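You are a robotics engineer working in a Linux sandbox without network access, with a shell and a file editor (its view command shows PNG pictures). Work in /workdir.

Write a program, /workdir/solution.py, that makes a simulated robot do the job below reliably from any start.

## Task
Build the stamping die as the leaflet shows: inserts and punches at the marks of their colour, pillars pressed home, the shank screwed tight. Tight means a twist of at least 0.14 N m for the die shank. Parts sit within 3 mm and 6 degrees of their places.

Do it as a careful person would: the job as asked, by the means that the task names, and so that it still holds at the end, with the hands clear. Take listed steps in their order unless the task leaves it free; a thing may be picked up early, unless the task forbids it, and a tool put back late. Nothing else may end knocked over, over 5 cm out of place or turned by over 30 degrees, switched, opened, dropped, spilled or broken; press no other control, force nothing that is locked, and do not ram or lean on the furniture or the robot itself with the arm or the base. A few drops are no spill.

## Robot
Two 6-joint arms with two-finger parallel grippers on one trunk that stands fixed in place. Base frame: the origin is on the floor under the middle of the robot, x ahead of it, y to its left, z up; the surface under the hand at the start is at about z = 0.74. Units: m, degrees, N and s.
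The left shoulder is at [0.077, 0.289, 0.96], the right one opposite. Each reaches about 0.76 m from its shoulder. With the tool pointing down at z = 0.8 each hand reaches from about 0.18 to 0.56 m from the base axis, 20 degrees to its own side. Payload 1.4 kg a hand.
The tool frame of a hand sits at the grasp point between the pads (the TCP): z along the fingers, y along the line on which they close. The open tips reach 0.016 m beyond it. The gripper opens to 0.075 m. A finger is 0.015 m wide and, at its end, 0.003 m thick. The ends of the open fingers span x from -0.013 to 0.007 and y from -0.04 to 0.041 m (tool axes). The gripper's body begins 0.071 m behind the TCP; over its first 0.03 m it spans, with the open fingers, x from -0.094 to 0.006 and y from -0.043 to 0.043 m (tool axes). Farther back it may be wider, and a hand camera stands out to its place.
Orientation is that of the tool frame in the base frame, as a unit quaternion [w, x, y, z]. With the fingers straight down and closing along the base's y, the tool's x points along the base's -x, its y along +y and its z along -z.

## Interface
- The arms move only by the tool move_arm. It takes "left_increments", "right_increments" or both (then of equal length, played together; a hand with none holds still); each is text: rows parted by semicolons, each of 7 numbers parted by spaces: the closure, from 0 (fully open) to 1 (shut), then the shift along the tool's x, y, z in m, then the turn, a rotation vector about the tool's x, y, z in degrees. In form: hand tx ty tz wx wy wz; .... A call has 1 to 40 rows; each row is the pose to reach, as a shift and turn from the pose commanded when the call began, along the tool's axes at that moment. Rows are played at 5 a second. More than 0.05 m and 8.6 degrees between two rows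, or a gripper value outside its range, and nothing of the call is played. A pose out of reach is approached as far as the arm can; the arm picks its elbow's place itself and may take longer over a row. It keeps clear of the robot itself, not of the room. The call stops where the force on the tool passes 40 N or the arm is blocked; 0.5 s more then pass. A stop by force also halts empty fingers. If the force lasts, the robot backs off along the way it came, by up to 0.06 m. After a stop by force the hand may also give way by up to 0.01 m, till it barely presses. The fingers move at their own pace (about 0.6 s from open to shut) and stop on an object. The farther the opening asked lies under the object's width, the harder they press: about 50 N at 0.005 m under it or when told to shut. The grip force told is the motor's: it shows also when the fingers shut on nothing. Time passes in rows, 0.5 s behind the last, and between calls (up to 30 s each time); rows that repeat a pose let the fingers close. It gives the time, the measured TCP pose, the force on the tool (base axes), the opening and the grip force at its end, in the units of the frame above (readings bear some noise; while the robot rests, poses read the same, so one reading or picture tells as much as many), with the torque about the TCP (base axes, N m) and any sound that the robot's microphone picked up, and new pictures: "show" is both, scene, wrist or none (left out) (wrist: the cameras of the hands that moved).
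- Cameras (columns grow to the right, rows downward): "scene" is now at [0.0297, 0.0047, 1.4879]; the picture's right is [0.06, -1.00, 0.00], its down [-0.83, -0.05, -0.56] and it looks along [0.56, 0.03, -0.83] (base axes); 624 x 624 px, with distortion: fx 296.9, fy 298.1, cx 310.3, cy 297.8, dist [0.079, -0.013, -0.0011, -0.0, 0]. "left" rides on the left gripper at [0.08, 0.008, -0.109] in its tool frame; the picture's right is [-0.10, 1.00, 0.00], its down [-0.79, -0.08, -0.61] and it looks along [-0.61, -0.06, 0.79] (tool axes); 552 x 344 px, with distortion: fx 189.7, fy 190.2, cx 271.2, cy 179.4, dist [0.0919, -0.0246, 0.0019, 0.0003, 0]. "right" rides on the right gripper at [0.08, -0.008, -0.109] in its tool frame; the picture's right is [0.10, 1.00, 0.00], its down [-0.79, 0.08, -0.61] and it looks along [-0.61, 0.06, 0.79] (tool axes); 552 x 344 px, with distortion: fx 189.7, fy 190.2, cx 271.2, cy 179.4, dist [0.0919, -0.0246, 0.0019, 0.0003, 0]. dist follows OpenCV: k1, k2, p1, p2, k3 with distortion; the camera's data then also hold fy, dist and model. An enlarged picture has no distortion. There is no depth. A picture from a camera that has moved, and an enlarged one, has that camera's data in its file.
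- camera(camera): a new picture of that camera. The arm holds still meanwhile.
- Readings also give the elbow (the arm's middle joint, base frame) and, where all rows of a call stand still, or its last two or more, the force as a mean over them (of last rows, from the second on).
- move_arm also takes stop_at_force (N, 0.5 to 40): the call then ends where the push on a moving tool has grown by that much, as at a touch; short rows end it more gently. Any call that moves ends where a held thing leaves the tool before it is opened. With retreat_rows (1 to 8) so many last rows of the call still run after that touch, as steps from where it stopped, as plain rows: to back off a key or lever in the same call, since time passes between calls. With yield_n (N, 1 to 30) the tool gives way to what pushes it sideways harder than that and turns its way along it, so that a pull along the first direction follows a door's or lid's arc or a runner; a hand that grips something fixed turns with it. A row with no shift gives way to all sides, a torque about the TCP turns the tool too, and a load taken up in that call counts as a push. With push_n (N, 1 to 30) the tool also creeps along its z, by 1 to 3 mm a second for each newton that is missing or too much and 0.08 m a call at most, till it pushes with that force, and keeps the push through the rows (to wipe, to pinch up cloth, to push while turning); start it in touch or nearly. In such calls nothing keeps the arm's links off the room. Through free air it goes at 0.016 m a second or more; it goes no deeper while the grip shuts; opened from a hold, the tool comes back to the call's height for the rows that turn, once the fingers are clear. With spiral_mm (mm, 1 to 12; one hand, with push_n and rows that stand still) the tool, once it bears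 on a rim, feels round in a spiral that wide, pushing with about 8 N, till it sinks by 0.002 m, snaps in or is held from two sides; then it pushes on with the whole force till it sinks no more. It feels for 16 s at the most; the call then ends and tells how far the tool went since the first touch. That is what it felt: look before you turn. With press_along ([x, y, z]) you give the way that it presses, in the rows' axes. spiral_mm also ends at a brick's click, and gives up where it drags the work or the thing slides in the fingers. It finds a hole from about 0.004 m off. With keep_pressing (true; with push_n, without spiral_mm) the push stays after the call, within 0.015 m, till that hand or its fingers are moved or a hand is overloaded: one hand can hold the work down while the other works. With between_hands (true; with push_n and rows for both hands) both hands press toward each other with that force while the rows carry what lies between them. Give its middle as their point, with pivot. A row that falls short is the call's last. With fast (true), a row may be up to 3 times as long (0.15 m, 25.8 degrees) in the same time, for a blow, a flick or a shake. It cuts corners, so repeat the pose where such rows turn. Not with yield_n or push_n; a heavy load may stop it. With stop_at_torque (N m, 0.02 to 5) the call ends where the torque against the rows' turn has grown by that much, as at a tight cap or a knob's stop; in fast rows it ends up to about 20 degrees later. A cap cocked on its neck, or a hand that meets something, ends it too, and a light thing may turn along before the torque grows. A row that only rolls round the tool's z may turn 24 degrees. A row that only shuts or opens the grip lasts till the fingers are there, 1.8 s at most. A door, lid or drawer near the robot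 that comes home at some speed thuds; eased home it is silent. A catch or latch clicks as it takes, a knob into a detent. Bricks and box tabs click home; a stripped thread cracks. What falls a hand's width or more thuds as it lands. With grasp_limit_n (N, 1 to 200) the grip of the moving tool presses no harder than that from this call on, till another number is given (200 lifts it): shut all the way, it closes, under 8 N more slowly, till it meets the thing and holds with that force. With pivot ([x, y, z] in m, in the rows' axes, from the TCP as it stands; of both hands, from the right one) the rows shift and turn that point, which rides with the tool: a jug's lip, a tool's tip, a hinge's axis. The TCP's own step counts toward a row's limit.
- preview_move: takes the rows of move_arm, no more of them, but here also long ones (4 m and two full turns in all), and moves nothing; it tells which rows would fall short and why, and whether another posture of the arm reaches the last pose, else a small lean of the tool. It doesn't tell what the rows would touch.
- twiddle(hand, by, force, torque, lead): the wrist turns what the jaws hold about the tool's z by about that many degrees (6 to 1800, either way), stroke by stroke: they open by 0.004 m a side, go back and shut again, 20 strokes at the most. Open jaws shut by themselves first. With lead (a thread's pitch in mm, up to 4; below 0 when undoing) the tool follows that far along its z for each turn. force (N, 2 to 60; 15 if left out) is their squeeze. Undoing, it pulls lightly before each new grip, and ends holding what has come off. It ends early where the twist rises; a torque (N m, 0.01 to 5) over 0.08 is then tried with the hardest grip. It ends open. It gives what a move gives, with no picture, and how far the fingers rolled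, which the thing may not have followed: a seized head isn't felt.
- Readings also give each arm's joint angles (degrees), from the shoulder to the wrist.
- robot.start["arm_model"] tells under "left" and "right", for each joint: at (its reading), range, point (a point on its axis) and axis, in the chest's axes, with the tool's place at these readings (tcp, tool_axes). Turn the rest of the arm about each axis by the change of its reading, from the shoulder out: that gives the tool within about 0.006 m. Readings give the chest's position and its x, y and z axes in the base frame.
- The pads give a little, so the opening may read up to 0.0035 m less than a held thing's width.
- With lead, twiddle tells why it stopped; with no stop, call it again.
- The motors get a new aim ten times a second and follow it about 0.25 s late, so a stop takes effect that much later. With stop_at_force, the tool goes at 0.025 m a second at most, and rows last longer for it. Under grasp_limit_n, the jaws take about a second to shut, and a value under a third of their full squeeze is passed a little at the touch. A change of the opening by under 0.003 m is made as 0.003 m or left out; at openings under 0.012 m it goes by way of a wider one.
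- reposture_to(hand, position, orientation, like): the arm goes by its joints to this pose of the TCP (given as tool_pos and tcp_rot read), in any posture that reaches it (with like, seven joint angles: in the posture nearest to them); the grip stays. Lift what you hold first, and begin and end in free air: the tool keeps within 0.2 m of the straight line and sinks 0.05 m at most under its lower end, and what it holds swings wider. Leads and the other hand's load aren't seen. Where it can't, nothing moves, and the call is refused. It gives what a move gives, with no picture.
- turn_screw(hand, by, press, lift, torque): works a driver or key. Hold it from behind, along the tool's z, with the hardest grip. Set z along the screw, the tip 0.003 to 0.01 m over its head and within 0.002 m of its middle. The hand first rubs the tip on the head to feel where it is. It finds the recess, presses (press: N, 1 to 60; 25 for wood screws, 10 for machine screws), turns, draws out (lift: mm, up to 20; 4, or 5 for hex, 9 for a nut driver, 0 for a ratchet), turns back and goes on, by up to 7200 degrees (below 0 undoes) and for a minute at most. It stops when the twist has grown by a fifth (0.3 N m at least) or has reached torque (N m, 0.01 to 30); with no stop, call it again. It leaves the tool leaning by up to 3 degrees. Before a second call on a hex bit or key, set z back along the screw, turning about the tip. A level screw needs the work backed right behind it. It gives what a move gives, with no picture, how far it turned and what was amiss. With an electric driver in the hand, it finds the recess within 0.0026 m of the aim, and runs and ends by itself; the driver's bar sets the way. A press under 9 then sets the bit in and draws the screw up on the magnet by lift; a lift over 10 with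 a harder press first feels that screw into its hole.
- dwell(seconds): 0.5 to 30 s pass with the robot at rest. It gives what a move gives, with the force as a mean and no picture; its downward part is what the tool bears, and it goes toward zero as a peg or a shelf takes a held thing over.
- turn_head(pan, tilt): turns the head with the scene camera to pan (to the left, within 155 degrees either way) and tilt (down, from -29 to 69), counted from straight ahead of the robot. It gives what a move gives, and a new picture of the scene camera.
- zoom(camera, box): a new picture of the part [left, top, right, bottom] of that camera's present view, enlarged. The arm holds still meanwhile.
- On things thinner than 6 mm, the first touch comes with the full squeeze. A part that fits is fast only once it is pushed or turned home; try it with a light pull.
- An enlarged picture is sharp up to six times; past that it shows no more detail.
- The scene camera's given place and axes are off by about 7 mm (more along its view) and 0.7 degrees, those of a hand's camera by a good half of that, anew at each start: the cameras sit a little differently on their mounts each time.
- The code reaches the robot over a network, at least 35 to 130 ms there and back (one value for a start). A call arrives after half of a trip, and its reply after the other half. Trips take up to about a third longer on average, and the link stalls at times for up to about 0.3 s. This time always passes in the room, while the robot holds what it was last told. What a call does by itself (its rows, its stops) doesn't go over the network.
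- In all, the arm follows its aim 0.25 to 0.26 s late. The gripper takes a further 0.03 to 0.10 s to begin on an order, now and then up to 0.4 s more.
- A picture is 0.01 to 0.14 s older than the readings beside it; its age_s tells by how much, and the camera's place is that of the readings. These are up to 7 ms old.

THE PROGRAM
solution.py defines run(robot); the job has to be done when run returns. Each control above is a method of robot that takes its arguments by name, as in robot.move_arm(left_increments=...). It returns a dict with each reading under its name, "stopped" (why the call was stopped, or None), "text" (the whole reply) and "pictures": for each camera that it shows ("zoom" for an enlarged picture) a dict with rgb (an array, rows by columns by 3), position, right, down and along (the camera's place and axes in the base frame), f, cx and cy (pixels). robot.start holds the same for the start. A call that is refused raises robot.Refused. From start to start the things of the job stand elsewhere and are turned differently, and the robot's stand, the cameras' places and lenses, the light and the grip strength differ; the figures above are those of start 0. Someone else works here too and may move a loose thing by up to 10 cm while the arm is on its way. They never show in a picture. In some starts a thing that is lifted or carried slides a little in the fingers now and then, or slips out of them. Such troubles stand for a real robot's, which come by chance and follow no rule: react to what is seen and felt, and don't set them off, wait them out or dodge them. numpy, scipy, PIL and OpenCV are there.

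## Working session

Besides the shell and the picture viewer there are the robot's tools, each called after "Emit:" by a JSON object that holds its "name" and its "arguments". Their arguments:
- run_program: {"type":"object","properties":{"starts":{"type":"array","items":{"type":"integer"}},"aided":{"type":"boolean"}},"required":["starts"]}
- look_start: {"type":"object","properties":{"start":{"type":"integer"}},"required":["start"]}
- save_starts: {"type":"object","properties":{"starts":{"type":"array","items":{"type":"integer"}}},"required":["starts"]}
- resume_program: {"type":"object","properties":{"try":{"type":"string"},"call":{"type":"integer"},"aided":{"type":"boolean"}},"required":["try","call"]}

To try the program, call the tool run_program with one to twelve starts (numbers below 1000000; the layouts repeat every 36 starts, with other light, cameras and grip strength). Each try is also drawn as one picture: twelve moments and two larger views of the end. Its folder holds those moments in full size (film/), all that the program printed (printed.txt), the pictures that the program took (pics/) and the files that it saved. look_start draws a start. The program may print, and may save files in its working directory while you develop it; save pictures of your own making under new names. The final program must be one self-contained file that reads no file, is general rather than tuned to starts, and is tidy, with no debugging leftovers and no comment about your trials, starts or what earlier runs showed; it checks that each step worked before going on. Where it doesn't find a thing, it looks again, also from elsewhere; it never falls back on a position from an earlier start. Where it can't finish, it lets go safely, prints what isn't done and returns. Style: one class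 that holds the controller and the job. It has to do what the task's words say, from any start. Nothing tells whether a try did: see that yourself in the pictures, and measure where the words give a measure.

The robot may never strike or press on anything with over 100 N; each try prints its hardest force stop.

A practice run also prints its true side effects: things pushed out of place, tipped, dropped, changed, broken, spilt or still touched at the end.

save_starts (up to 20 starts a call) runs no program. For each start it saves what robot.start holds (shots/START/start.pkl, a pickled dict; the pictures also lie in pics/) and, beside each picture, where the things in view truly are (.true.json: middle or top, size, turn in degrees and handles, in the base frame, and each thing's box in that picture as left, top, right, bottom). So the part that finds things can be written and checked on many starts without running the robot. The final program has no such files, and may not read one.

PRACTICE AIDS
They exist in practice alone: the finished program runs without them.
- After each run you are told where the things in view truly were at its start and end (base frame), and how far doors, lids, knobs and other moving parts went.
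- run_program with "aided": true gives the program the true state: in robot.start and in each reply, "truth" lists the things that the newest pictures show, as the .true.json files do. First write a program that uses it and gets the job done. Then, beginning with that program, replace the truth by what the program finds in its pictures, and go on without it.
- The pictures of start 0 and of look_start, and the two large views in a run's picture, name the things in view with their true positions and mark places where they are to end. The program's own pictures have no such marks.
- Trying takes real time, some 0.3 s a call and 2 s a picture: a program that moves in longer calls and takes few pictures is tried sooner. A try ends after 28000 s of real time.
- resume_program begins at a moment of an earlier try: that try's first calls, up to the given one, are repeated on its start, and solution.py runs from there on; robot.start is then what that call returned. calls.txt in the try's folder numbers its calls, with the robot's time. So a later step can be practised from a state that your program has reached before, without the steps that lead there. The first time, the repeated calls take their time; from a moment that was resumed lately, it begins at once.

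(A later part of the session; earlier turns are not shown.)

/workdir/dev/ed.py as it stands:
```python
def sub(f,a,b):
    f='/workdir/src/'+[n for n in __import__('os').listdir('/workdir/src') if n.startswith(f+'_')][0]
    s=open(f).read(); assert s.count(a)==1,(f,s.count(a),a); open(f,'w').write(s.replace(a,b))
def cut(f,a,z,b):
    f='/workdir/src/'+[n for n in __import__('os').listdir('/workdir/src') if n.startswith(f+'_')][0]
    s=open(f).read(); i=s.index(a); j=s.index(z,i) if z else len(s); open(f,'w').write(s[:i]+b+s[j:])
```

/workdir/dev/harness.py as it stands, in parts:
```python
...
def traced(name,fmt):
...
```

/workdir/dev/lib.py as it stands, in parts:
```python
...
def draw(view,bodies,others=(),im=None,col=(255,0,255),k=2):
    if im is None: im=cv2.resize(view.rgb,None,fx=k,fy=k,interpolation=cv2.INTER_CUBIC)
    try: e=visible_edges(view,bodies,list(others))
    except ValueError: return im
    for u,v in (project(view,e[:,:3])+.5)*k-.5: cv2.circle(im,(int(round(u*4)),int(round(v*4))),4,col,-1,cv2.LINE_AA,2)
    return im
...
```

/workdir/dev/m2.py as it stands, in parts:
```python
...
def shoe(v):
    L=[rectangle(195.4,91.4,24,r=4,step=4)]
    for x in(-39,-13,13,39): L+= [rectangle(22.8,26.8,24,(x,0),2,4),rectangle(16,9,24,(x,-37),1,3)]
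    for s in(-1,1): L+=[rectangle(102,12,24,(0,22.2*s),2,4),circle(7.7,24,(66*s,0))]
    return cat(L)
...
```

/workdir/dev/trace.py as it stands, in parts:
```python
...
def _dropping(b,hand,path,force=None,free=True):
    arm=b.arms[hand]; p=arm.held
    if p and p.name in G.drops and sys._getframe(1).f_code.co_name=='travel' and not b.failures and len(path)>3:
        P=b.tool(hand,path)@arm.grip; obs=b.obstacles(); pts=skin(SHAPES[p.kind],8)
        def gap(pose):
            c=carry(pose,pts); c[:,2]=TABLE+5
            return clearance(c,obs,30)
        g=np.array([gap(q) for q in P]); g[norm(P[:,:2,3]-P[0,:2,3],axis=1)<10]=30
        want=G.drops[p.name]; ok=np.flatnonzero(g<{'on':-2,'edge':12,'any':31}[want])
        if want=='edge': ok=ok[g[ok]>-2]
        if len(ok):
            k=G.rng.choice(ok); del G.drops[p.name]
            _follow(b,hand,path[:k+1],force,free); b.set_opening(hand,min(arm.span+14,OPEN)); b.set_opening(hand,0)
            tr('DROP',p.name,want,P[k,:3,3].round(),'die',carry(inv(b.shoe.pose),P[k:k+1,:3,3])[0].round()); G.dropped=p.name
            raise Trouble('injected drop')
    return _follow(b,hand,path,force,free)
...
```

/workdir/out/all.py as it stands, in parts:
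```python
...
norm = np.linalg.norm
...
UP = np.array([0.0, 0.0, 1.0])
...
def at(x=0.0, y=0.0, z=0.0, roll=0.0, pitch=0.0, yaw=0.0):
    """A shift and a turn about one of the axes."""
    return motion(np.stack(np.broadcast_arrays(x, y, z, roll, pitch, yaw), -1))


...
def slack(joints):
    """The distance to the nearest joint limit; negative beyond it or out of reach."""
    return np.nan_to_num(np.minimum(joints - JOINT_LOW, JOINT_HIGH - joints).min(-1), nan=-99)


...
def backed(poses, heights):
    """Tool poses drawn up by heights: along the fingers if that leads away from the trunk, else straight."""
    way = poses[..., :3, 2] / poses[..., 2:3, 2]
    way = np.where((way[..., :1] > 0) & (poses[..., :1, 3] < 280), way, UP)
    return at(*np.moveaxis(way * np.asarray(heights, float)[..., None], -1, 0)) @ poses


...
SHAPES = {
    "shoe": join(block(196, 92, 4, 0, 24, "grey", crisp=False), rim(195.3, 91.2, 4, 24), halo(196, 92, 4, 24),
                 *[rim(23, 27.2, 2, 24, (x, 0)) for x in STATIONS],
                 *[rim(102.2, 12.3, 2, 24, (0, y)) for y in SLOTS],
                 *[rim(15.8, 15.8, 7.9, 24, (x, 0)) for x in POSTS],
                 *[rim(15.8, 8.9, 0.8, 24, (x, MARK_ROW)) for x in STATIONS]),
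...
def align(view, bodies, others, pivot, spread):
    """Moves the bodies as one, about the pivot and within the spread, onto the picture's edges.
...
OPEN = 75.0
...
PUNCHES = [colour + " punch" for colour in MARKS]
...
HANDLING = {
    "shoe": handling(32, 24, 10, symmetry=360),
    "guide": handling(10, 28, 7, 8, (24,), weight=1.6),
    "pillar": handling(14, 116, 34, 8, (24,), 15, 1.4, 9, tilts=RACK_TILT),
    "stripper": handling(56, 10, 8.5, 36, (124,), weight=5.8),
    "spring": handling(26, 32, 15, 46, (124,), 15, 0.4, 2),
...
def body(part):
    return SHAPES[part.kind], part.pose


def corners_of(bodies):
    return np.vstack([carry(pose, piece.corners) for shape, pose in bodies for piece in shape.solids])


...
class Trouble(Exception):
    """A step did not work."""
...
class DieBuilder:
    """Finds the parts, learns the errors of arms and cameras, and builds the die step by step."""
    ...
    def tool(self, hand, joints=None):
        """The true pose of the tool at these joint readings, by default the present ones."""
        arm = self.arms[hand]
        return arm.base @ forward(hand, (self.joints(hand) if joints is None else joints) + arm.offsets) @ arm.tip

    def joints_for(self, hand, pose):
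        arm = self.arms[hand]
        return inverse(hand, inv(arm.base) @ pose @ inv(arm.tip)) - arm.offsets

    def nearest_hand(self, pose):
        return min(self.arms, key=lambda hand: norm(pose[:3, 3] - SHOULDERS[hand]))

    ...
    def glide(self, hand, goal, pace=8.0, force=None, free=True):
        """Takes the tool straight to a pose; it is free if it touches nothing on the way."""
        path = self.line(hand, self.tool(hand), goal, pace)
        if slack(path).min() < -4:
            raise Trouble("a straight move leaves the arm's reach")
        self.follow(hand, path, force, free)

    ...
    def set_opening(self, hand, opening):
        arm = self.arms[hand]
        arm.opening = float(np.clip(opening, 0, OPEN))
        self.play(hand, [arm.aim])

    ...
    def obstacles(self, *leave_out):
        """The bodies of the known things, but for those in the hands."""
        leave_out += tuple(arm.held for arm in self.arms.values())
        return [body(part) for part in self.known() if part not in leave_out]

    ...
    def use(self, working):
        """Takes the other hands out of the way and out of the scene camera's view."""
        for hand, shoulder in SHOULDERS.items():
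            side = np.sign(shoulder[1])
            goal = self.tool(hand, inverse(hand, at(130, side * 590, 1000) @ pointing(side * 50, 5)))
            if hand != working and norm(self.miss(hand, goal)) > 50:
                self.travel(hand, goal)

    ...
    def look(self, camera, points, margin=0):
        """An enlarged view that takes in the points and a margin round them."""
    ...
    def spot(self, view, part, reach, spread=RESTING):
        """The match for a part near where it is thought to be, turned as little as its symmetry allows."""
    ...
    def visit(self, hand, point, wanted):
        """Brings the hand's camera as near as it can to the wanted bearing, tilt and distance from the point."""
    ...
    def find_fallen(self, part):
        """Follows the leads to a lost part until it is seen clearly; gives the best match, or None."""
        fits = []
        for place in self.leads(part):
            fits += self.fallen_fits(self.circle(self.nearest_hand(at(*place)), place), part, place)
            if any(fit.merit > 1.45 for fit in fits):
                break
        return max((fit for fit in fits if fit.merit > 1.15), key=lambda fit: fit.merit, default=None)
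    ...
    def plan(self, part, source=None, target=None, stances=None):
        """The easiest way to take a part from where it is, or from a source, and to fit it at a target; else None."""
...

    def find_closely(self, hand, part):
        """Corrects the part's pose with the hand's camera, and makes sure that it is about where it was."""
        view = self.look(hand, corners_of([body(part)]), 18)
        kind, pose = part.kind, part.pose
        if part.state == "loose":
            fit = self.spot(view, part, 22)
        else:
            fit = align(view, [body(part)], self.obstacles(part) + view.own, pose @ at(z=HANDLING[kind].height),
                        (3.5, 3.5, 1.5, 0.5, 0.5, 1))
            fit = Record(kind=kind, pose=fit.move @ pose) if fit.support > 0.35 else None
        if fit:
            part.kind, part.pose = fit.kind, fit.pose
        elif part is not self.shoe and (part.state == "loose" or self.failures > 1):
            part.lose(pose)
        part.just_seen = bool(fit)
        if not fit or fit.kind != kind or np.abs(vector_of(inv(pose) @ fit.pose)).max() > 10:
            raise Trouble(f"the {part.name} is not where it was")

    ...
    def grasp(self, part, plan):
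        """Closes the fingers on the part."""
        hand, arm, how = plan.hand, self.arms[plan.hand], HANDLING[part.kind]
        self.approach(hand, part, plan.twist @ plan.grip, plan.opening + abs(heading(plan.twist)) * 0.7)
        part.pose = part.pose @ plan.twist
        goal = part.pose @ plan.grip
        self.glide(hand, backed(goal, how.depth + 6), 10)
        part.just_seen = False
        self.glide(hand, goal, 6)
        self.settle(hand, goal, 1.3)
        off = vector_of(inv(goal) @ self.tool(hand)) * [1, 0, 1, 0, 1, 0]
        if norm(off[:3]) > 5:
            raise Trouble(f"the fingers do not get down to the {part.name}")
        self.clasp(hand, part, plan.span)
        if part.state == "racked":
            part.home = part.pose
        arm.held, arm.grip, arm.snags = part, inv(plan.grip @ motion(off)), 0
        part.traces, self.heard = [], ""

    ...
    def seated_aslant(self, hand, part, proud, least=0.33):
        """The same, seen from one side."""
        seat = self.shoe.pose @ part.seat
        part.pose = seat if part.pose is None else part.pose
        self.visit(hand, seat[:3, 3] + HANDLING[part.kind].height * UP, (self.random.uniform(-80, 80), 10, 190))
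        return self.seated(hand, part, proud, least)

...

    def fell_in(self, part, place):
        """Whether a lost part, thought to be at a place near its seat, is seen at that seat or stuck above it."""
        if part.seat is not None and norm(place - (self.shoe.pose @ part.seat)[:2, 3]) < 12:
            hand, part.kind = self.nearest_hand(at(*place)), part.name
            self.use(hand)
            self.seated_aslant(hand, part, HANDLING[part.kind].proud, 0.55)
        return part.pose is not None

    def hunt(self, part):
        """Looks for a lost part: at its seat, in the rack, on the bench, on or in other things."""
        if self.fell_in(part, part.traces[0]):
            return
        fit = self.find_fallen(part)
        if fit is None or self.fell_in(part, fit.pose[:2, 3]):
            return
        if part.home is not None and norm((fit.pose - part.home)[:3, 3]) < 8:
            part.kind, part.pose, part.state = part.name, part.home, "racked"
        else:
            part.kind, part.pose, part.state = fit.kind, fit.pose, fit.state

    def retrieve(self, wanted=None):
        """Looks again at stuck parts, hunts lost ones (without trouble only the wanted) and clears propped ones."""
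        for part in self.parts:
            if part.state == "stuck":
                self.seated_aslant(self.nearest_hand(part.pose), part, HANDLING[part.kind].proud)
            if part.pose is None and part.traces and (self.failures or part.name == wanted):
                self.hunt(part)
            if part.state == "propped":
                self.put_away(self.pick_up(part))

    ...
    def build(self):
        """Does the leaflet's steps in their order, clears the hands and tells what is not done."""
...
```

```bash
cd /workdir; ALL=1 dev/tg 059_start163 138 200 170 | head -70; ALL=1 dev/tg 059_start95 208 245 170 | head -50
```

```text
[139 t317 f232] travel [-0.9 -1.1 -2.8] 
[140 t317 f237] find_closely yellow insert [454.9 -49. 740.1] [0.9, 0.9, 0.9, 0.9, 0.91]
[142 t319 f237] glide [5.6 3.6 4. ] 51.0
[143 t321 f237] glide [ 9.8 3.9 16. ] 49.0
[144 t322 f237] glide [ 8.4 6.5 16.1] 49.0
[145 t324 f237] glide [ 9.8 4.9 15.9] 48.8
[146 t325 f237] glide [ 9.6 5.2 15.9] 48.9
[147 t327 f237] glide [ 9.7 5. 16.1] 49.0
[148 t328 f237] glide [ 9.9 4.8 16.3] 49.3
[148 t328 f237] !! grasp the fingers do not get down to the yellow insert
[148 t328 f237] TROUBLE the fingers do not get down to the yellow insert.
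[149 t329 f237] glide [-1.9 -2. -2.9] C 66.3
[151 t339 f237] travel [-1.7 2.7 -0.5] 
[151 t339 f237] free_hands
[154 t339 f250] review [] [] [ 3. 2.1 5.4 -0.1 -0.1 -0.2] s0.82 13
[156 t350 f250] travel [-1. 2.5 -1.2] 
[157 t350 f266] find_closely yellow insert [454.8 -48.7 739.9] [0.89, 0.89, 0.9, 0.89, 0.51, 0.39, 0.49, 0.42, 0.54, 0.38, 0.51, 0.54, 0.45, 0.28, 0.37, 0.37]
[158 t353 f266] glide [-1.1 0.4 -2.3] 44.8
[159 t355 f266] glide [-3.2 -0. -3.2] 29.9
[160 t356 f266] glide [-1.4 -1.8 -2.2] 30.8
[161 t356 f266] glide [0.7 0.2 0.2] 33.2
[162 t358 f266] grasp yellow insert w 24.1
[163 t359 f266] glide [-0.5 -1.1 -2.6] 44.8
[163 t359 f266] take yellow insert right cost 1.78 tilt 15 open 43
[164 t362 f266] travel [-1.4 0.8 0.5] 
[165 t362 f269] see_grip [ 1. -0.7 2.2 0. 0.2 -0. ] s0.87 [-1.2 -0.5 -2.5 0. -0.5 -0.1] s0.87 [-3.9 -0.1 -5.8 -0. -1.7 -0. ] s0.74
[165 t362 f270] see_die [ 1.7 0.6 -1.5 -0.1 -0.3 0.3] s0.77
[166 t363 f270] glide [ 0.1 -1. -0.7] 65.4
[167 t364 f270] glide [-1. -0.5 -0.9] 60.2
[168 t365 f270] glide [-1.2 -0.3 -1.1] 59.9
[169 t366 f270] glide [-0. -0.9 -1.4] 59.6
[170 t368 f270] glide [-1.1 0. 12.2] C 59.2
[171 t369 f270] glide [-0.3 -2.5 -0.8] C 61.4
[172 t370 f270] glide [-1.2 0.5 1.3] 63.6
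[173 t371 f270] glide [ 1.2 -0.4 0.5] 62.8
[174 t372 f270] glide [0.8 0.1 0.5] 62.7
[175 t374 f270] glide [1.5 1. 7.8] C 54.9
[176 t375 f270] glide [ 1.5 -1.8 -1.1] C 56.8
[177 t376 f270] glide [ 1.6 -1.9 -1.2] 56.7
[178 t377 f270] glide [ 1.5 -1.7 -0.9] 57.0
[179 t378 f270] glide [ 1.6 -1.8 -0. ] 57.9
[180 t379 f270] glide [-0.1 -0.2 1.7] 59.6
[181 t380 f270] glide [ 0.1 -0.9 11.5] C 58.6
[182 t381 f270] glide [-1.2 -1.1 -2. ] C 59.6
[183 t382 f270] glide [-0.5 0.7 -0.6] 61.0
[184 t384 f270] glide [ 0.2 1.6 11.7] C 58.8
[185 t385 f270] glide [-2. -1.9 -2.6] C 59.2
[186 t386 f270] glide [-1.4 1.3 0.9] 62.7
[187 t387 f270] glide [ 0.9 -0.1 0.8] 62.6
[188 t389 f270] glide [-0.6 1. 12.1] C 59.2
[189 t390 f270] glide [-2.5 -2.1 -0.9] C 61.3
[190 t391 f270] glide [-0.5 -1.4 0.7] 62.9
[191 t392 f270] glide [-1.4 -0.6 -0.2] 62.0
[192 t393 f270] glide [-0.4 1.6 -0.1] 62.1
[193 t394 f270] glide [1.9 2.4 2.4] C 49.4
[193 t394 f270] enter yellow insert right [ 3.3 -0. -0.9]
[194 t396 f270] glide [1.5 2.5 0.9] C 43.0
[195 t396 f270] lean [-0. -0. -4.] [295.6 41.8 782.8] [0.5, 0.6, 4.6]
[195 t396 f270] press yellow insert True '' 4.0 [ 1.8 -0.6 0.8]
[196 t398 f270] lean [0. 0. 0.] [295.7 42.1 783.1] [0.2, -1.3, -0.3]
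[198 t400 f270] glide [0.8 1.3 0.3] 75.3
[200 t401 f271] see_die [-1.2 -1.3 -1.2 0. -0.3 -0.2] s0.75
[200 t401 f272] seated yellow insert True [-0.1 0.1 1. -0. -0.1 -0.1] s0.72
[200 t401 f272] == STEP fit_part 1 True fail 1
[209 t399 f257] glide [-0.2 0.3 1.4] 78.5
[211 t400 f258] see_die [-0.8 -0.1 1.1 0.2 -0.2 0.1] s0.72
[211 t400 f259] seated guide True [ 0.3 -0.3 -1.4 0.1 0.3 0. ] s0.78
[211 t400 f259] == STEP fit_part 4 True fail 0
[211 t400 f259] plan_pickup guide twist_for [ 0. 0. 15.]
[213 t409 f259] travel [ 1.2 -0.6 2.8] 
[214 t409 f262] find_closely guide [743. 416. 740.5] [0.61, 0.65, 0.65]
[215 t409 f262] !! glide a straight move leaves the arm's reach
[215 t409 f262] TROUBLE a straight move leaves the arm's reach.
[216 t411 f262] glide [-10.7 -3.6 -22.8] C 84.9
[218 t418 f262] travel [-0. 0.7 2.5] 
[218 t418 f262] free_hands
[221 t418 f274] review [] [] [-0.6 -1.5 -0.4 -0.1 0.1 -0. ] s0.69 12
[221 t418 f274] plan_pickup guide twist_for [ 0. 0. 15.]
[223 t426 f274] travel [2.2 1. 1.9] 
[224 t426 f281] !! find_closely the guide is not where it was
[224 t426 f281] TROUBLE the guide is not where it was.
[225 t428 f281] glide [-3.1 -1.1 -6.2] C 101.6
[227 t435 f281] travel [-0.8 -1.4 1.6] 
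[227 t435 f281] free_hands
[230 t435 f289] review [] [] [-0.1 0. -0.1 -0.1 -0. -0. ] s0.69 8
[230 t435 f289] plan_pickup guide twist_for [ 0. 0. 30.]
[232 t443 f289] travel [-1. -1.9 -1.9] 
[233 t443 f296] find_closely guide [745.2 409.7 739.7] [0.58, 0.61, 0.61, 0.48, 0.48, 0.48, 0.48]
[234 t445 f296] glide [ -3.2 -0.5 -10.3] 37.1
[235 t446 f296] glide [1.1 0.6 2.7] 37.1
[236 t447 f296] glide [0.9 1.7 1.7] 36.1
[237 t448 f296] glide [-1. 0.7 -1.6] 32.8
[238 t449 f296] grasp guide w 9.6
[239 t450 f296] glide [-4.9 -0.8 -8.1] 38.4
[239 t450 f296] landing guide [464. 280. 740.] [-15. 28. 143. -41. -34. -31.]
[241 t461 f296] travel [ 1.2 -2.6 0.6] 
[242 t463 f296] glide [2.2 0.2 3.2] C 33.4
[243 t464 f296] lean [0. 0. 0.] [457.5 275. 774.3] [-1.1, 0.1, 0.6]
[245 t466 f296] glide [ 3.1 -1.6 2.5] 61.8
```

```bash
cd /workdir; dev/tg 057_start19 100 900 175 | grep -v "seated\|see_die\|see_grip\|press\| enter \|lean\|free_hands$\|TROUBLE" | head -130
```

```text
[128 t450 f1138] weed_sightings 13 3.6 [0.87, 0.82, 0.93, 0.77, 0.66]
[131 t450 f1280] overlook [] ['pillar', 'pillar', 'red punch', 'yellow punch', 'blue punch', 'grey punch', 'shank']
[131 t450 f1280] read_marks 1.0 {'red': -39, 'yellow': -13, 'blue': 13, 'grey': 39}
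[131 t450 f1280] seek [] 0
[131 t450 f1280] == STEP survey True fail 4
[131 t450 f1280] shoe_way [573. 219.] [310. 30.] 8.66 ['holder', 'spring', 'bush', 'bush', 'red insert']
[134 t489 f1282] find_closely holder [434.8 309. 739.5] [0.71, 0.71]
[138 t494 f1282] grasp holder w 56.0
[139 t496 f1282] landing holder [464. 360. 740.] [ 8. 51. 83. 42. -1. -20.]
[146 t508 f1284] find_closely spring [387.7 104.6 739.4] [0.9, 0.9]
[151 t514 f1284] grasp spring w 24.5
[152 t516 f1284] landing spring [404. 500. 740.] [28. 47. 85. 42. -1. -1.]
[160 t535 f1286] find_closely bush [322.7 200.5 738.7] [0.71, 0.7]
[164 t539 f1286] grasp bush w 19.9
[165 t540 f1286] landing bush [364. 560. 740.] [38. 48. 85. 42. -1. 9.]
[175 t568 f1288] find_closely bush [323.6 -15.3 744.8] [0.65, 0.65]
[179 t572 f1288] grasp bush w 19.9
[180 t574 f1288] landing bush [ 444. -180. 740.] [15. 54. 77. 55. -0. 0.]
[187 t586 f1289] !! find_closely the red insert is not where it was
[193 t597 f1318] review [] [] [-0.1 0.2 0.3 0.1 -0. -0. ] s0.87 29
[193 t597 f1318] shoe_way [573. 219.] [310. 30.] 3.86 ['red insert']
[196 t611 f1334] find_closely red insert [401.2 10.8 744.2] [0.73, 0.73, 0.74, 0.73, 0.41, 0.41, 0.56, 0.37, 0.47, 0.43, 0.47, 0.43, 0.52, 0.22, 0.25, 0.51]
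[199 t616 f1334] grasp red insert w 24.1
[200 t618 f1334] landing red insert [ 404. -140. 740.] [23. 48. 86. 51. -0. -6.]
[211 t647 f1339] find_closely shoe [573.9 216.2 739.1] [0.72, 0.72, 0.72, 0.72, 0.5]
[214 t652 f1339] grasp shoe w 33.3
[226 t679 f1353] review [] [] [ 2.6 -0.9 3.4 0.4 0.2 -0.2] s0.85 14
[226 t679 f1353] shoe_way [317. 31.] [317. 31.] 0.1 []
[226 t679 f1353] == STEP bring_shoe True fail 1
[229 t690 f1357] find_closely red insert [ 401.5 -138.8 743.7] [0.8, 0.8, 0.8, 0.8]
[234 t695 f1357] grasp red insert w 24.1
[247 t712 f1363] == STEP fit_part 0 True fail 0
[249 t715 f1366] find_closely yellow insert [456.1 -36.7 741.7] [0.86, 0.86, 0.85]
[253 t720 f1366] grasp yellow insert w 24.1
[266 t735 f1372] == STEP fit_part 1 True fail 0
[268 t740 f1376] find_closely blue insert [439.9 -97.3 743.5] [0.87, 0.87, 0.86, 0.87]
[272 t744 f1376] grasp blue insert w 24.1
[274 t747 f1376] !! play stopped in row 5 (right hand): the held thing left the tool; the commanded pose is now the measured one
[275 t748 f1376] regain right False
[282 t759 f1403] review [] [('blue insert on its side', ([433., -68.]))] [ 4.4 1.3 -0. -0. 0.2 -0.5] s0.78 27
[286 t774 f1420] find_closely blue insert on its side [432.2 -71.6 735.4] [0.7, 0.37, 0.37, 0.45, 0.44, 0.42, 0.38, 0.43, 0.35, 0.67, 0.67, 0.65, 0.41, 0.3, 0.33, 0.32, 0.54]
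[291 t781 f1420] grasp blue insert on its side w 20.3
[292 t782 f1420] landing blue insert [404. 80. 740.] [-15. 59. 84. 46. 38. -68.]
[298 t796 f1420] turn_over blue insert None
[301 t804 f1436] find_closely blue insert [406.1 78.4 737.6] [0.89, 0.89, 0.89, 0.89, 0.53, 0.42, 0.42, 0.41, 0.43, 0.44, 0.36, 0.44, 0.39, 0.31, 0.23, 0.45]
[304 t810 f1436] grasp blue insert w 24.1
[337 t849 f1442] == STEP fit_part 2 True fail 1
[339 t854 f1447] find_closely grey insert [ 306.8 -131.2 735. ] [0.8, 0.8, 0.79, 0.79, 0.43]
[343 t859 f1447] grasp grey insert w 24.1
[345 t862 f1447] !! play stopped in row 5 (left hand): the held thing left the tool; the commanded pose is now the measured one
[346 t863 f1447] regain left False
[355 t878 f1473] review [] [] [ 0.2 0.2 0.1 -0. 0.2 -0.5] s0.76 26
[359 t897 f1490] find_closely grey insert [ 314.8 -139.2 735.9] [0.73, 0.74, 0.72, 0.73, 0.73, 0.52, 0.5, 0.54, 0.44, 0.5, 0.5, 0.51, 0.51, 0.46, 0.48, 0.45, 0.47]
[362 t902 f1490] grasp grey insert w 24.1
[381 t924 f1496] == STEP fit_part 3 True fail 1
[386 t935 f1506] review [] [] [ 1.9 0.2 -0.2 -0.1 -0.1 -0.2] s0.72 10
[388 t941 f1508] find_closely guide [460.5 467.5 738. ] [0.76, 0.76]
[392 t946 f1508] grasp guide w 9.5
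[394 t948 f1508] !! play stopped in row 4 (left hand): the held thing left the tool; the commanded pose is now the measured one
[395 t949 f1508] regain left False
[402 t957 f1529] review [] [('guide on its side', ([472., 462.]))] [-0. -0. -0.1 -0. -0.2 0. ] s0.72 21
[405 t967 f1535] find_closely guide on its side [475.5 463.3 738.5] [0.77, 0.46, 0.42, 0.77, 0.77, 0.54]
[408 t972 f1535] grasp guide on its side w 27.3
[409 t973 f1535] landing guide on end [444. 440. 740.] [ 40. 49. 94. 42. 37. -76.]
[415 t988 f1535] turn_over guide on end None
[418 t996 f1544] !! find_closely the guide is not where it was
[424 t1004 f1553] review [] [('guide on its side', ([540., 497.]))] [ 0.1 -0. -0.1 -0.1 -0. -0.1] s0.72 9
[427 t1012 f1562] !! find_closely the guide is not where it was
[433 t1020 f1571] review [] [('guide on its side', ([549., 462.]))] [-0. -0.1 -0.2 -0. -0.2 0.1] s0.72 9
[436 t1027 f1580] !! find_closely the guide is not where it was
[442 t1036 f1589] review [] [('guide on its side', ([546., 473.]))] [ 0.1 -0. -0. -0. 0.2 -0.2] s0.72 9
[445 t1043 f1598] !! find_closely the guide is not where it was
[451 t1051 f1607] review [] [('guide on its side', ([529., 451.]))] [-0.1 -0.1 -0.3 -0. -0.2 0.2] s0.72 9
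[451 t1051 f1607] plan_pickup guide on its side twist_for [ 0. 0. 15.]
[453 t1058 f1615] !! find_closely the guide is not where it was
[459 t1066 f1624] review [] [('guide on its side', ([481., 475.]))] [-0. -0.1 -0.2 -0. -0.2 0. ] s0.72 9
[462 t1074 f1628] !! find_closely the guide is not where it was
[469 t1082 f1637] review [] [('guide on its side', ([478., 398.]))] [ 0. -0.1 0. -0. -0.1 -0. ] s0.72 9
[469 t1082 f1637] plan_pickup guide on its side twist_for None
[469 t1082 f1637] !! shove the guide cannot be reached
[473 t1113 f1670] review ['guide on its side'] [] [ 0.1 0. -0.1 -0. 0.1 -0.1] s0.72 33
[473 t1113 f1670] leads guide [[315.0, 58.0], [478.0, 398.0]]
[482 t1141 f1786] PROP propped guide on its side [315. 33. 771.] tilt 1 0.97
[482 t1141 f1786] PROP propped guide on its side [325. 34. 772.] tilt 13 0.9
[489 t1167 f1894] PROP propped guide on its side [465. 395. 750.] tilt 8 1.34
[489 t1167 f1894] PROP propped guide on its side [473. 400. 751.] tilt 3 1.32
[489 t1167 f1894] hunt guide on its side propped [470. 398. 746.] 224 true []
[489 t1167 f1894] plan_pickup guide on its side twist_for None
[491 t1197 f1895] find_closely guide on its side [471.2 395.1 745.7] [0.58]
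[501 t1212 f1928] review ['guide on its side'] [] [ 0. 0. 0. -0.1 0.1 -0. ] s0.72 33
[501 t1212 f1928] leads guide [[236.0, 846.0], [432.0, 420.0], [315.0, 58.0]]
[508 t1230 f2036] PROP propped guide on end [202. 767. 807.] tilt 24 1.16
[508 t1230 f2036] PROP propped guide on its side [313. 803. 717.] tilt 0 1.07
[516 t1266 f2144] PROP propped guide on its side [459. 406. 745.] tilt 10 1.33
[516 t1266 f2144] PROP propped guide [458. 431. 741.] tilt 72 1.31
[524 t1301 f2255] PROP propped guide on its side [168. 37. 779.] tilt 11 0.96
[524 t1301 f2255] PROP propped guide on end [302. 20. 760.] tilt 7 0.85
[524 t1301 f2255] hunt guide on its side propped [456. 405. 739.] 327 true []
[524 t1301 f2255] shove guide on its side [456. 405.]
[524 t1301 f2255] plan_pickup guide on its side twist_for None
[524 t1301 f2255] !! pick_up the guide cannot be reached
[530 t1326 f2288] review ['guide on its side'] [] [-0.1 -0. -0.1 -0.1 -0.2 0.1] s0.72 33
[530 t1326 f2288] leads guide [[314.0, 58.0], [432.0, 420.0]]
[539 t1353 f2405] PROP propped guide on its side [320. 32. 744.] tilt 2 0.89
[539 t1353 f2405] PROP propped guide on its side [319. 42. 721.] tilt 54 0.8
[547 t1380 f2513] PROP propped guide [452. 430. 756.] tilt 69 1.29
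[547 t1380 f2513] PROP propped guide on its side [459. 407. 747.] tilt 15 1.27
[547 t1380 f2513] hunt guide propped [435. 426. 750.] 225 true []
[547 t1380 f2513] plan_pickup guide twist_for [18. 30. 11.]
[549 t1400 f2514] find_closely guide [434. 427.4 750. ] [0.41]
[552 t1404 f2514] !! grasp the fingers missed the guide
[560 t1413 f2547] review ['guide'] [] [ 0.1 -0. -0.1 -0. 0.1 -0.2] s0.72 33
[560 t1413 f2547] leads guide [[236.0, 845.0], [432.0, 420.0]]
[567 t1430 f2655] PROP loose guide [240. 784. 759.] tilt 0 1.02
[567 t1430 f2655] PROP propped guide on end [197. 767. 837.] tilt 15 1.02
[575 t1465 f2757] PROP propped guide on its side [452. 410. 749.] tilt 16 1.33
[575 t1465 f2757] PROP propped guide on its side [453. 410. 749.] tilt 17 1.33
[575 t1465 f2757] hunt guide on its side propped [449. 409. 743.] 210 true []
[577 t1484 f2758] find_closely guide on its side [453. 411.3 742.9] [0.61]
[580 t1488 f2758] grasp guide on its side w 28.3
[582 t1492 f2758] landing guide on its side [404. 440. 740.] [ 19. 36. 109. 21. 3. 20.]
[588 t1503 f2758] put_away left
[590 t1505 f2769] find_closely guide on its side [398.3 438.9 738.4] [0.81, 0.4, 0.41, 0.4, 0.41, 0.81, 0.81, 0.81, 0.46, 0.48, 0.4]
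[594 t1511 f2769] grasp guide on its side w 27.6
[595 t1513 f2769] landing guide on its side [464. 240. 740.] [-17. 40. 102. 33. 0. 104.]
[597 t1521 f2769] !! play stopped in row 10 (left hand): the held thing left the tool; the commanded pose is now the measured one
[598 t1522 f2769] regain left False
[606 t1535 f2790] review [] [('guide on its side', ([465., 238.]))] [-0.1 -0. -0.1 -0. -0.3 0.2] s0.72 21
[609 t1550 f2803] find_closely guide on its side [466.6 237.7 739.1] [0.85, 0.41, 0.07, 0.38, 0.14, 0.85, 0.85, 0.85, 0.85, 0.74, 0.31, 0.39, 0.26]
[612 t1555 f2803] grasp guide on its side w 27.6
```

```bash
cd /workdir; dev/tg 057_start19 612 1100 175 | grep -v "seated\|see_die\|see_grip\|press\| enter \|lean\|free_hands$\|TROUBLE" | head -60
```

```text
[612 t1555 f2803] grasp guide on its side w 27.6
[613 t1556 f2803] landing guide on end [464. 260. 740.] [ 1. 20. 141. -31. 24. 22.]
[619 t1570 f2803] turn_over guide on end None
[622 t1578 f2809] find_closely guide on end [459.4 261.7 737.3] [0.61, 0.47, 0.81, 0.56, 0.38, 0.71]
[625 t1583 f2809] grasp guide on end w 9.8
[626 t1584 f2809] landing guide [464. 260. 740.] [-24. 39. 113. 14. -49. -78.]
[633 t1602 f2809] turn_over guide None
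[635 t1604 f2816] find_closely guide [460.2 260.2 738.1] [0.7, 0.71, 0.41, 0.44, 0.44, 0.51, 0.51]
[638 t1609 f2816] grasp guide w 9.5
[654 t1632 f2822] == STEP fit_part 4 True fail 11
[657 t1638 f2825] find_closely guide [656.9 568.7 741.5] [0.7, 0.71, 0.71]
[661 t1643 f2825] grasp guide w 9.1
[662 t1644 f2825] landing guide [444. 440. 740.] [ 15. 24. 140. -33. -10. -10.]
[670 t1662 f2827] find_closely guide [434.6 437.5 738.3] [0.83, 0.85]
[675 t1667 f2827] grasp guide w 9.5
[689 t1687 f2833] == STEP fit_part 5 True fail 0
[695 t1699 f2841] review [] [] [-2.1 -1.7 0.4 -0.1 -0.3 0. ] s0.61 8
[698 t1710 f2842] find_closely pillar [542.9 -1.5 746.6] [0.76]
[702 t1716 f2842] grasp pillar w 12.3
[702 t1716 f2842] !! glide a straight move leaves the arm's reach
[703 t1718 f2842] !! play stopped in row 7 (left hand): the held thing left the tool; the commanded pose is now the measured one
[704 t1718 f2842] regain left False
[711 t1730 f2866] review ['pillar'] [] [-0. -0.1 0.4 0.2 -0.4 0. ] s0.63 24
[711 t1730 f2866] leads pillar [[558.0, -11.0]]
[719 t1748 f2938] PROP propped pillar [540. 1. 848.] tilt 1 0.88
[719 t1748 f2938] PROP propped lying pillar [562. 6. 787.] tilt 66 0.87
[719 t1748 f2938] hunt pillar loose None 72 true []
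[721 t1763 f2939] find_closely pillar [544.6 -37. 745.8] [0.44]
[726 t1770 f2939] grasp pillar w 12.9
[743 t1795 f2947] == STEP fit_part 6 True fail 2
[743 t1795 f2947] leads pillar [[558.0, -11.0]]
[750 t1808 f3007] PROP propped pillar [542. 2. 856.] tilt 3 0.9
[750 t1808 f3007] PROP propped pillar [539. -1. 849.] tilt 5 0.88
[750 t1808 f3007] hunt pillar loose None 60 true []
[753 t1826 f3011] seek [] 4
[755 t1830 f3016] !! find_closely the pillar is not where it was
[761 t1835 f3024] review [] [] [ 4.3 0.4 -0.1 -0.2 0. -0.3] s0.65 8
[763 t1838 f3029] !! find_closely the pillar is not where it was
[769 t1843 f3053] review ['pillar'] [] [ 0. 0. 0.1 -0.2 0. -0. ] s0.65 24
[769 t1843 f3053] leads pillar [[304.0, -34.0], [558.0, -11.0], [69.0, -619.0]]
[777 t1864 f3128] PROP propped pillar [310. -35. 843.] tilt 15 0.91
[777 t1864 f3128] PROP propped pillar [310. -32. 842.] tilt 13 0.88
[785 t1894 f3198] PROP propped pillar [541. 1. 852.] tilt 1 0.96
[785 t1894 f3198] PROP propped lying pillar [548. -52. 777.] tilt 10 0.94
[794 t1928 f3288] PROP loose pillar [ -2. -745. 817.] tilt 0 0.91
[794 t1928 f3288] PROP propped lying pillar [ 150. -702. 742.] tilt 26 0.87
[794 t1928 f3288] hunt pillar loose None 235 true []
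[796 t1943 f3296] seek [] 8
[798 t1947 f3305] !! find_closely the pillar is not where it was
[804 t1953 f3313] review [] [] [-0. -0.2 -0.2 -0.2 0. 0. ] s0.65 8
[806 t1959 f3318] !! find_closely the pillar is not where it was
[812 t1966 f3342] review ['pillar'] [] [ 0. 0.1 0.1 -0.2 0. -0. ] s0.65 24
[812 t1966 f3342] leads pillar [[304.0, -34.0], [558.0, -11.0], [95.0, -597.0]]
[820 t1987 f3417] PROP propped pillar [312. -37. 842.] tilt 14 0.88
[820 t1987 f3417] PROP propped pillar [302. -35. 822.] tilt 15 0.85
[828 t2016 f3487] PROP propped lying pillar [530. -37. 790.] tilt 55 0.94
[828 t2016 f3487] PROP propped pillar [541. 0. 853.] tilt 1 0.93
[837 t2051 f3577] PROP loose pillar [ 12. -693. 817.] tilt 0 0.63
[837 t2051 f3577] PROP propped pillar [ 53. -633. 806.] tilt 1 0.56
[837 t2051 f3577] hunt pillar loose None 235 true []
```

View /workdir/runs/057_start19/film.png

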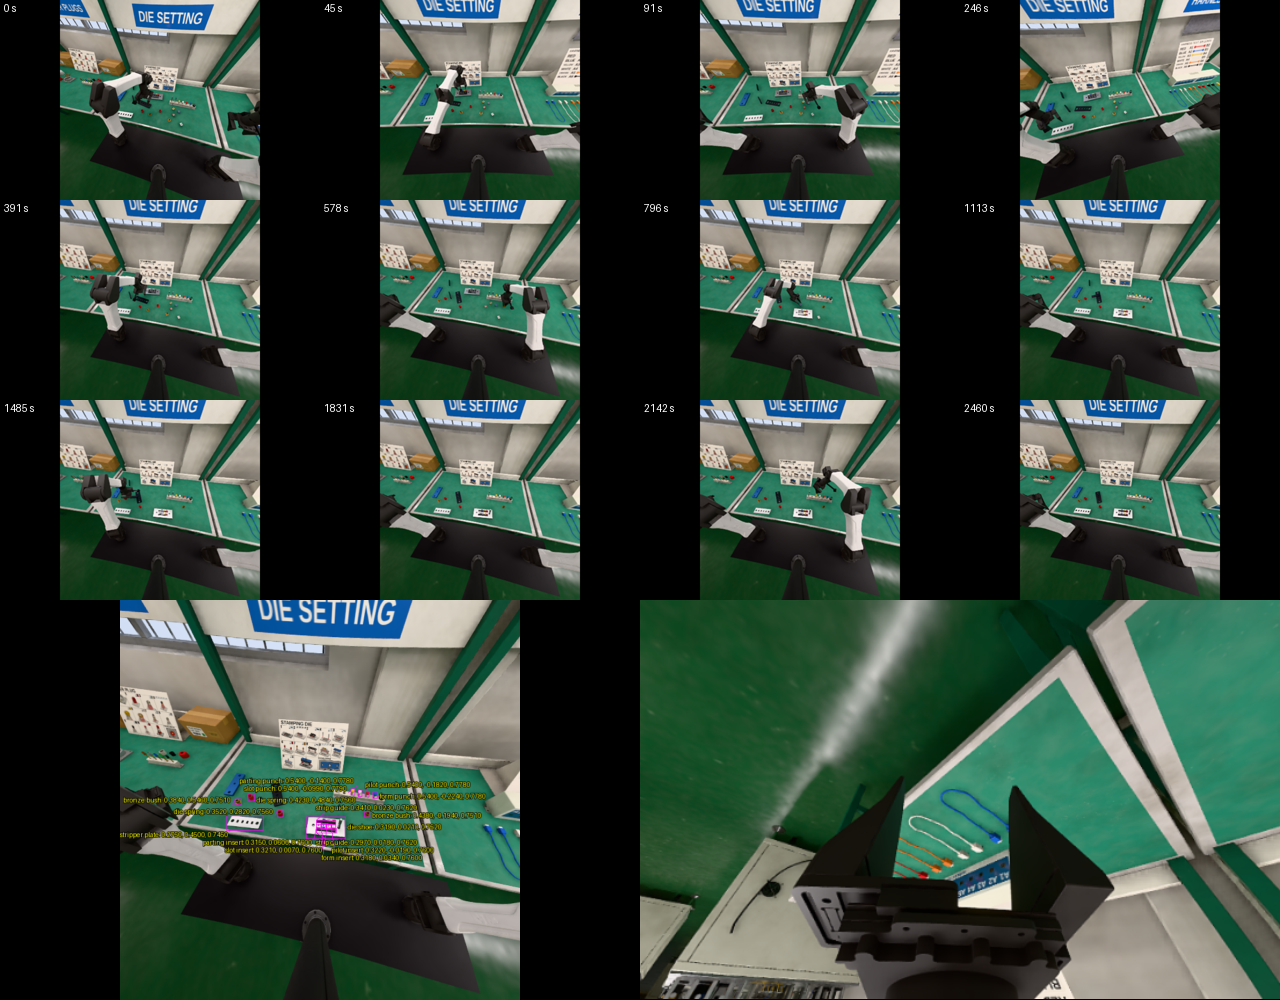

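```bash
cd /workdir; python3 dev/vf.py 057_start19 l 2840 2940 | awk '{print $1,$2,$3,$4,$5,$6,$7,$8,$9}' | awk '!s[$3 $5 $6]++' | head -30; sed -n 80,100p dev/trace.py
```

```text
2840 call 695 scene match bush 1 0.85 [
2841 call 698 left find_closely pillar 1 0.76 [5.2
2842 call 711 scene review shoe 7 0.63 [-0.02
2843 call 711 scene match stripper 1 0.93 [-0.17
2844 call 711 scene match top plate 1 0.85
2845 call 711 scene match holder 1 0.75 [-0.5
2846 call 711 scene match spring 1 0.97 [-0.16
2848 call 711 scene match bush 1 0.75 [
2850 call 711 scene match pillar 1 0.33 [-4.7
2854 call 711 scene match lying pillar 1 0.24
2866 call 719 right match pillar 1 0.38 [-0.18
2870 call 719 right match lying pillar 1 0.4
2938 call 721 right find_closely pillar 1 0.44 [-2.1
2939 call 730 right see_grip pillar 1 0.8 [-1.37
def _p(b,V,p,place):
    F=sorted(_pf(b,V,p,place),key=lambda f:-f.merit)
    for f in F[:2]: tr('PROP',f.state,f.kind,corners_of([(SHAPES[f.kind],f.pose)]).mean(0).round(),'tilt',round(slant(f.pose)),round(f.merit,2))
    return F
DieBuilder.fallen_fits=_p
import builtins
def _print(*a,**k):
    if not (a and str(a[0]).startswith('Trouble')): builtins.print(*a,**k)
    else: G.troubles=getattr(G,'troubles',0)+1; tr('TROUBLE',a[0][9:])
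lib.print=_print
traced('leads',lambda b,r,F,p:(p.name,np.round(r).tolist()))
traced('weed_sightings',lambda b,r,F:(len(b.sightings),round(max(norm(b.misfit(s)) for s in b.sightings),1),[round(f['support'],2) for f in F]))
```

```bash
cd /workdir; python3 dev/vf.py 057_start19 2841 2866r 2880r 2938
```

```text
(no output)
```

View /workdir/out/m.png

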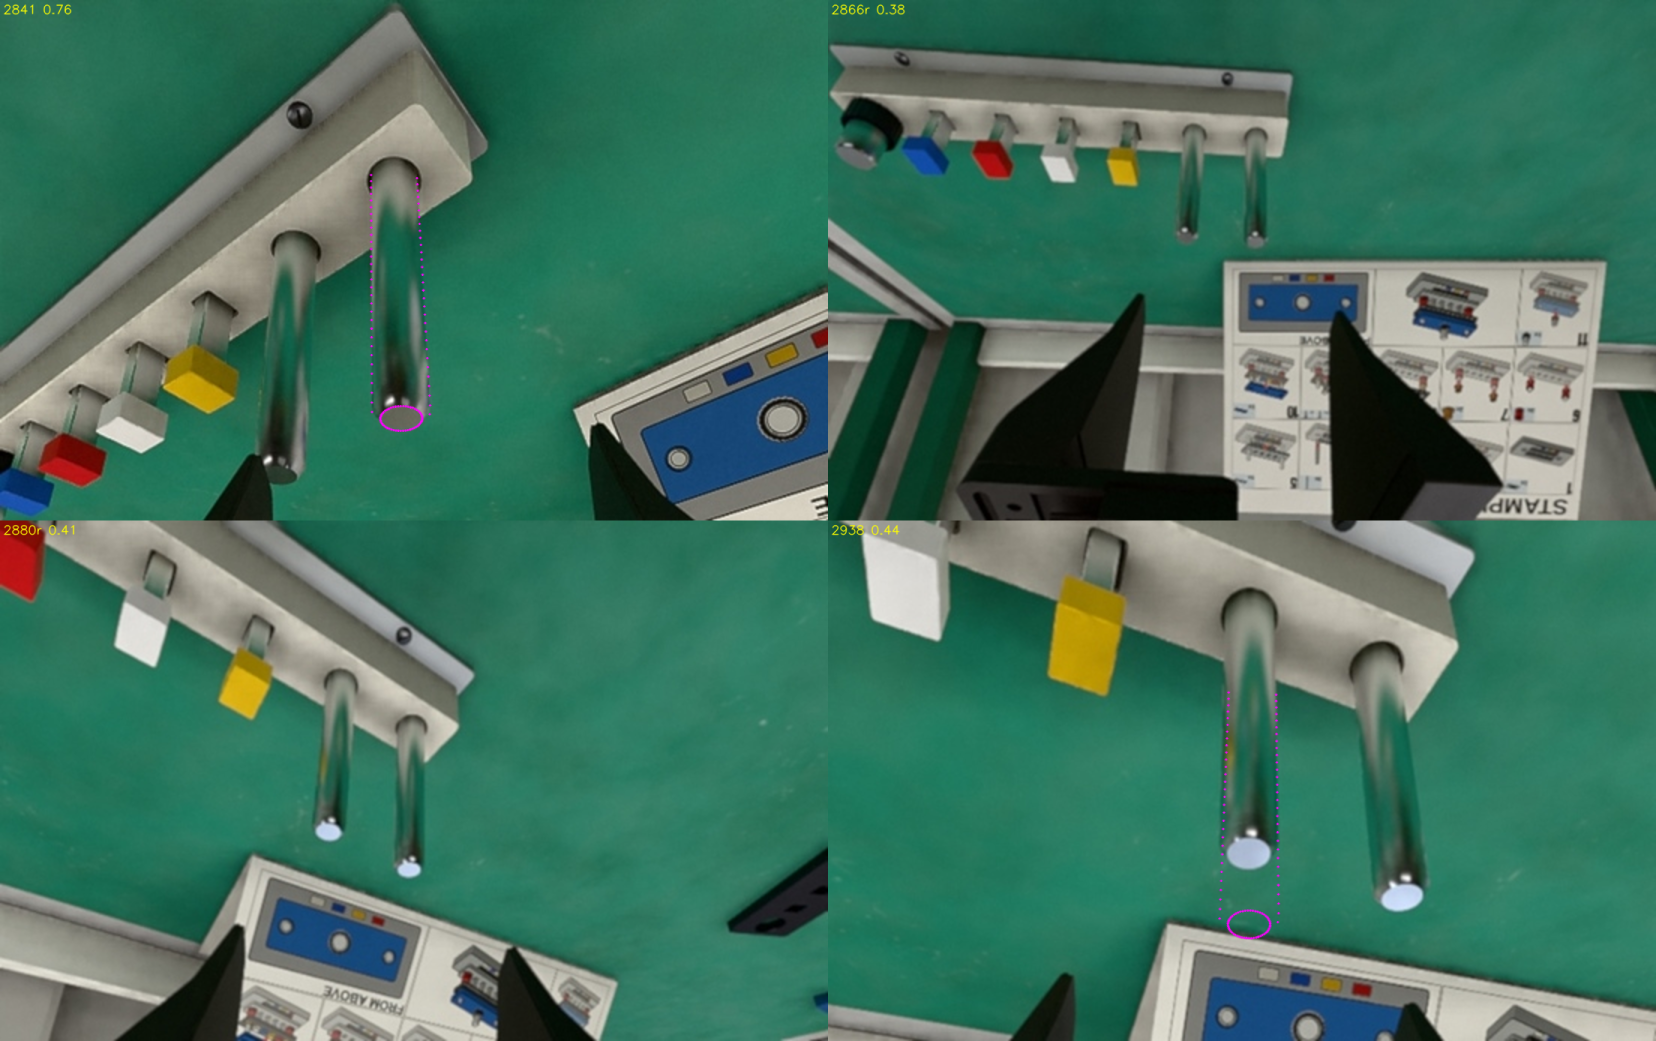

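```bash
cd /workdir; cat > dev/e26.py <<'E'
from ed import *
cut('g','    def fell_in(self, part, place):','    def retrieve','''    def fell_in(self, part, place):
        """Whether a lost part, thought to be at a place, is seen at its seat or in the rack if either is near."""
        hand, how = self.nearest_hand(at(*place)), HANDLING[part.name]
        if part.seat is not None and norm(place - (self.shoe.pose @ part.seat)[:2, 3]) < 12:
            part.kind = part.name
            self.use(hand)
            self.seated_aslant(hand, part, how.proud, 0.55)
        elif part.home is not None and norm(place - part.home[:2, 3]) < 20:
            self.use(hand)
            self.set_opening(hand, OPEN)
            self.visit(hand, part.home[:3, 3] + how.height / 2 * UP, (self.random.uniform(-40, 40), 10, 220))
            view = self.look(hand, corners_of([(SHAPES[part.name], part.home)]), 18)
            if self.see_perched(view, part, part.name, part.home).support > 0.5:
                part.kind, part.pose, part.state = part.name, part.home, "racked"
        return part.pose is not None

    def hunt(self, part):
        """Looks for a lost part: at its seat, in the rack, on the bench, on or in other things."""
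        if self.fell_in(part, part.traces[0]):
            return
        fit = self.find_fallen(part)
        if fit and not self.fell_in(part, fit.pose[:2, 3]):
            part.kind, part.pose, part.state = fit.kind, fit.pose, fit.state

''')
cut('f','    def find_closely','        if fit:\n','''    def see_perched(self, view, part, kind, pose):
        """The match, near a pose, for a part that rests in or on other things."""
        fit = align(view, [(SHAPES[kind], pose)], self.obstacles(part) + view.own, pose @ at(z=HANDLING[kind].height),
                    (3.5, 3.5, 1.5, 0.5, 0.5, 1))
        return Record(kind=kind, pose=fit.move @ pose, support=fit.support)

    def find_closely(self, hand, part):
        """Corrects the part's pose with the hand's camera, and makes sure that it is about where it was."""
        view = self.look(hand, corners_of([body(part)]), 18)
        kind, pose = part.kind, part.pose
        if part.state == "loose":
            fit = self.spot(view, part, 22)
        else:
            fit = self.see_perched(view, part, kind, pose)
            fit = fit if fit.support > 0.35 else None
''')
sub('f','''        goal = part.pose @ plan.grip
        self.glide(hand, backed(goal, how.depth + 6), 10)
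''','''        goal = part.pose @ plan.grip
        if slack(self.joints_for(hand, at(z=[0, part.draw()]) @ goal)).min() < -3:
            raise Trouble(f"the {part.name} is too far off for this grip")
        self.glide(hand, backed(goal, how.depth + 6), 10)
''')
E
cd dev; python3 e26.py; cd ..; cat >> dev/trace.py <<'E'
_lift=DieBuilder.lift
def _l(b,hand):
    arm=b.arms[hand]; p=arm.held
    if G.drops.get(p.name)=='lift':
        del G.drops[p.name]; b.glide(hand,at(z=G.rng.uniform(8,min(p.draw(),30)))@b.tool(hand),6); b.set_opening(hand,min(arm.span+14,OPEN)); b.set_opening(hand,0)
        tr('DROP',p.name,'lift'); raise Trouble('injected drop')
    return _lift(b,hand)
DieBuilder.lift=_l
traced('fell_in',lambda b,r,F,p,pl:(p.name,r,p.state,[round(f['support'],2) for f in F]) if F else None)
E
sed -i "s/if p and p.name in G.drops and sys/if p and G.drops.get(p.name,'lift')!='lift' and sys/" dev/trace.py
cat > dev/cfg.py <<'E'
def main(b):
    import os
    n=int(os.getcwd().split('start')[-1])
    if n in (199,90,92): G.drops={k:'lift' for k in ('pillar','shank',PUNCHES[n%4],'grey punch')}
    b.build()
E
python3 dev/lib.py
```

```text
(no output)
```

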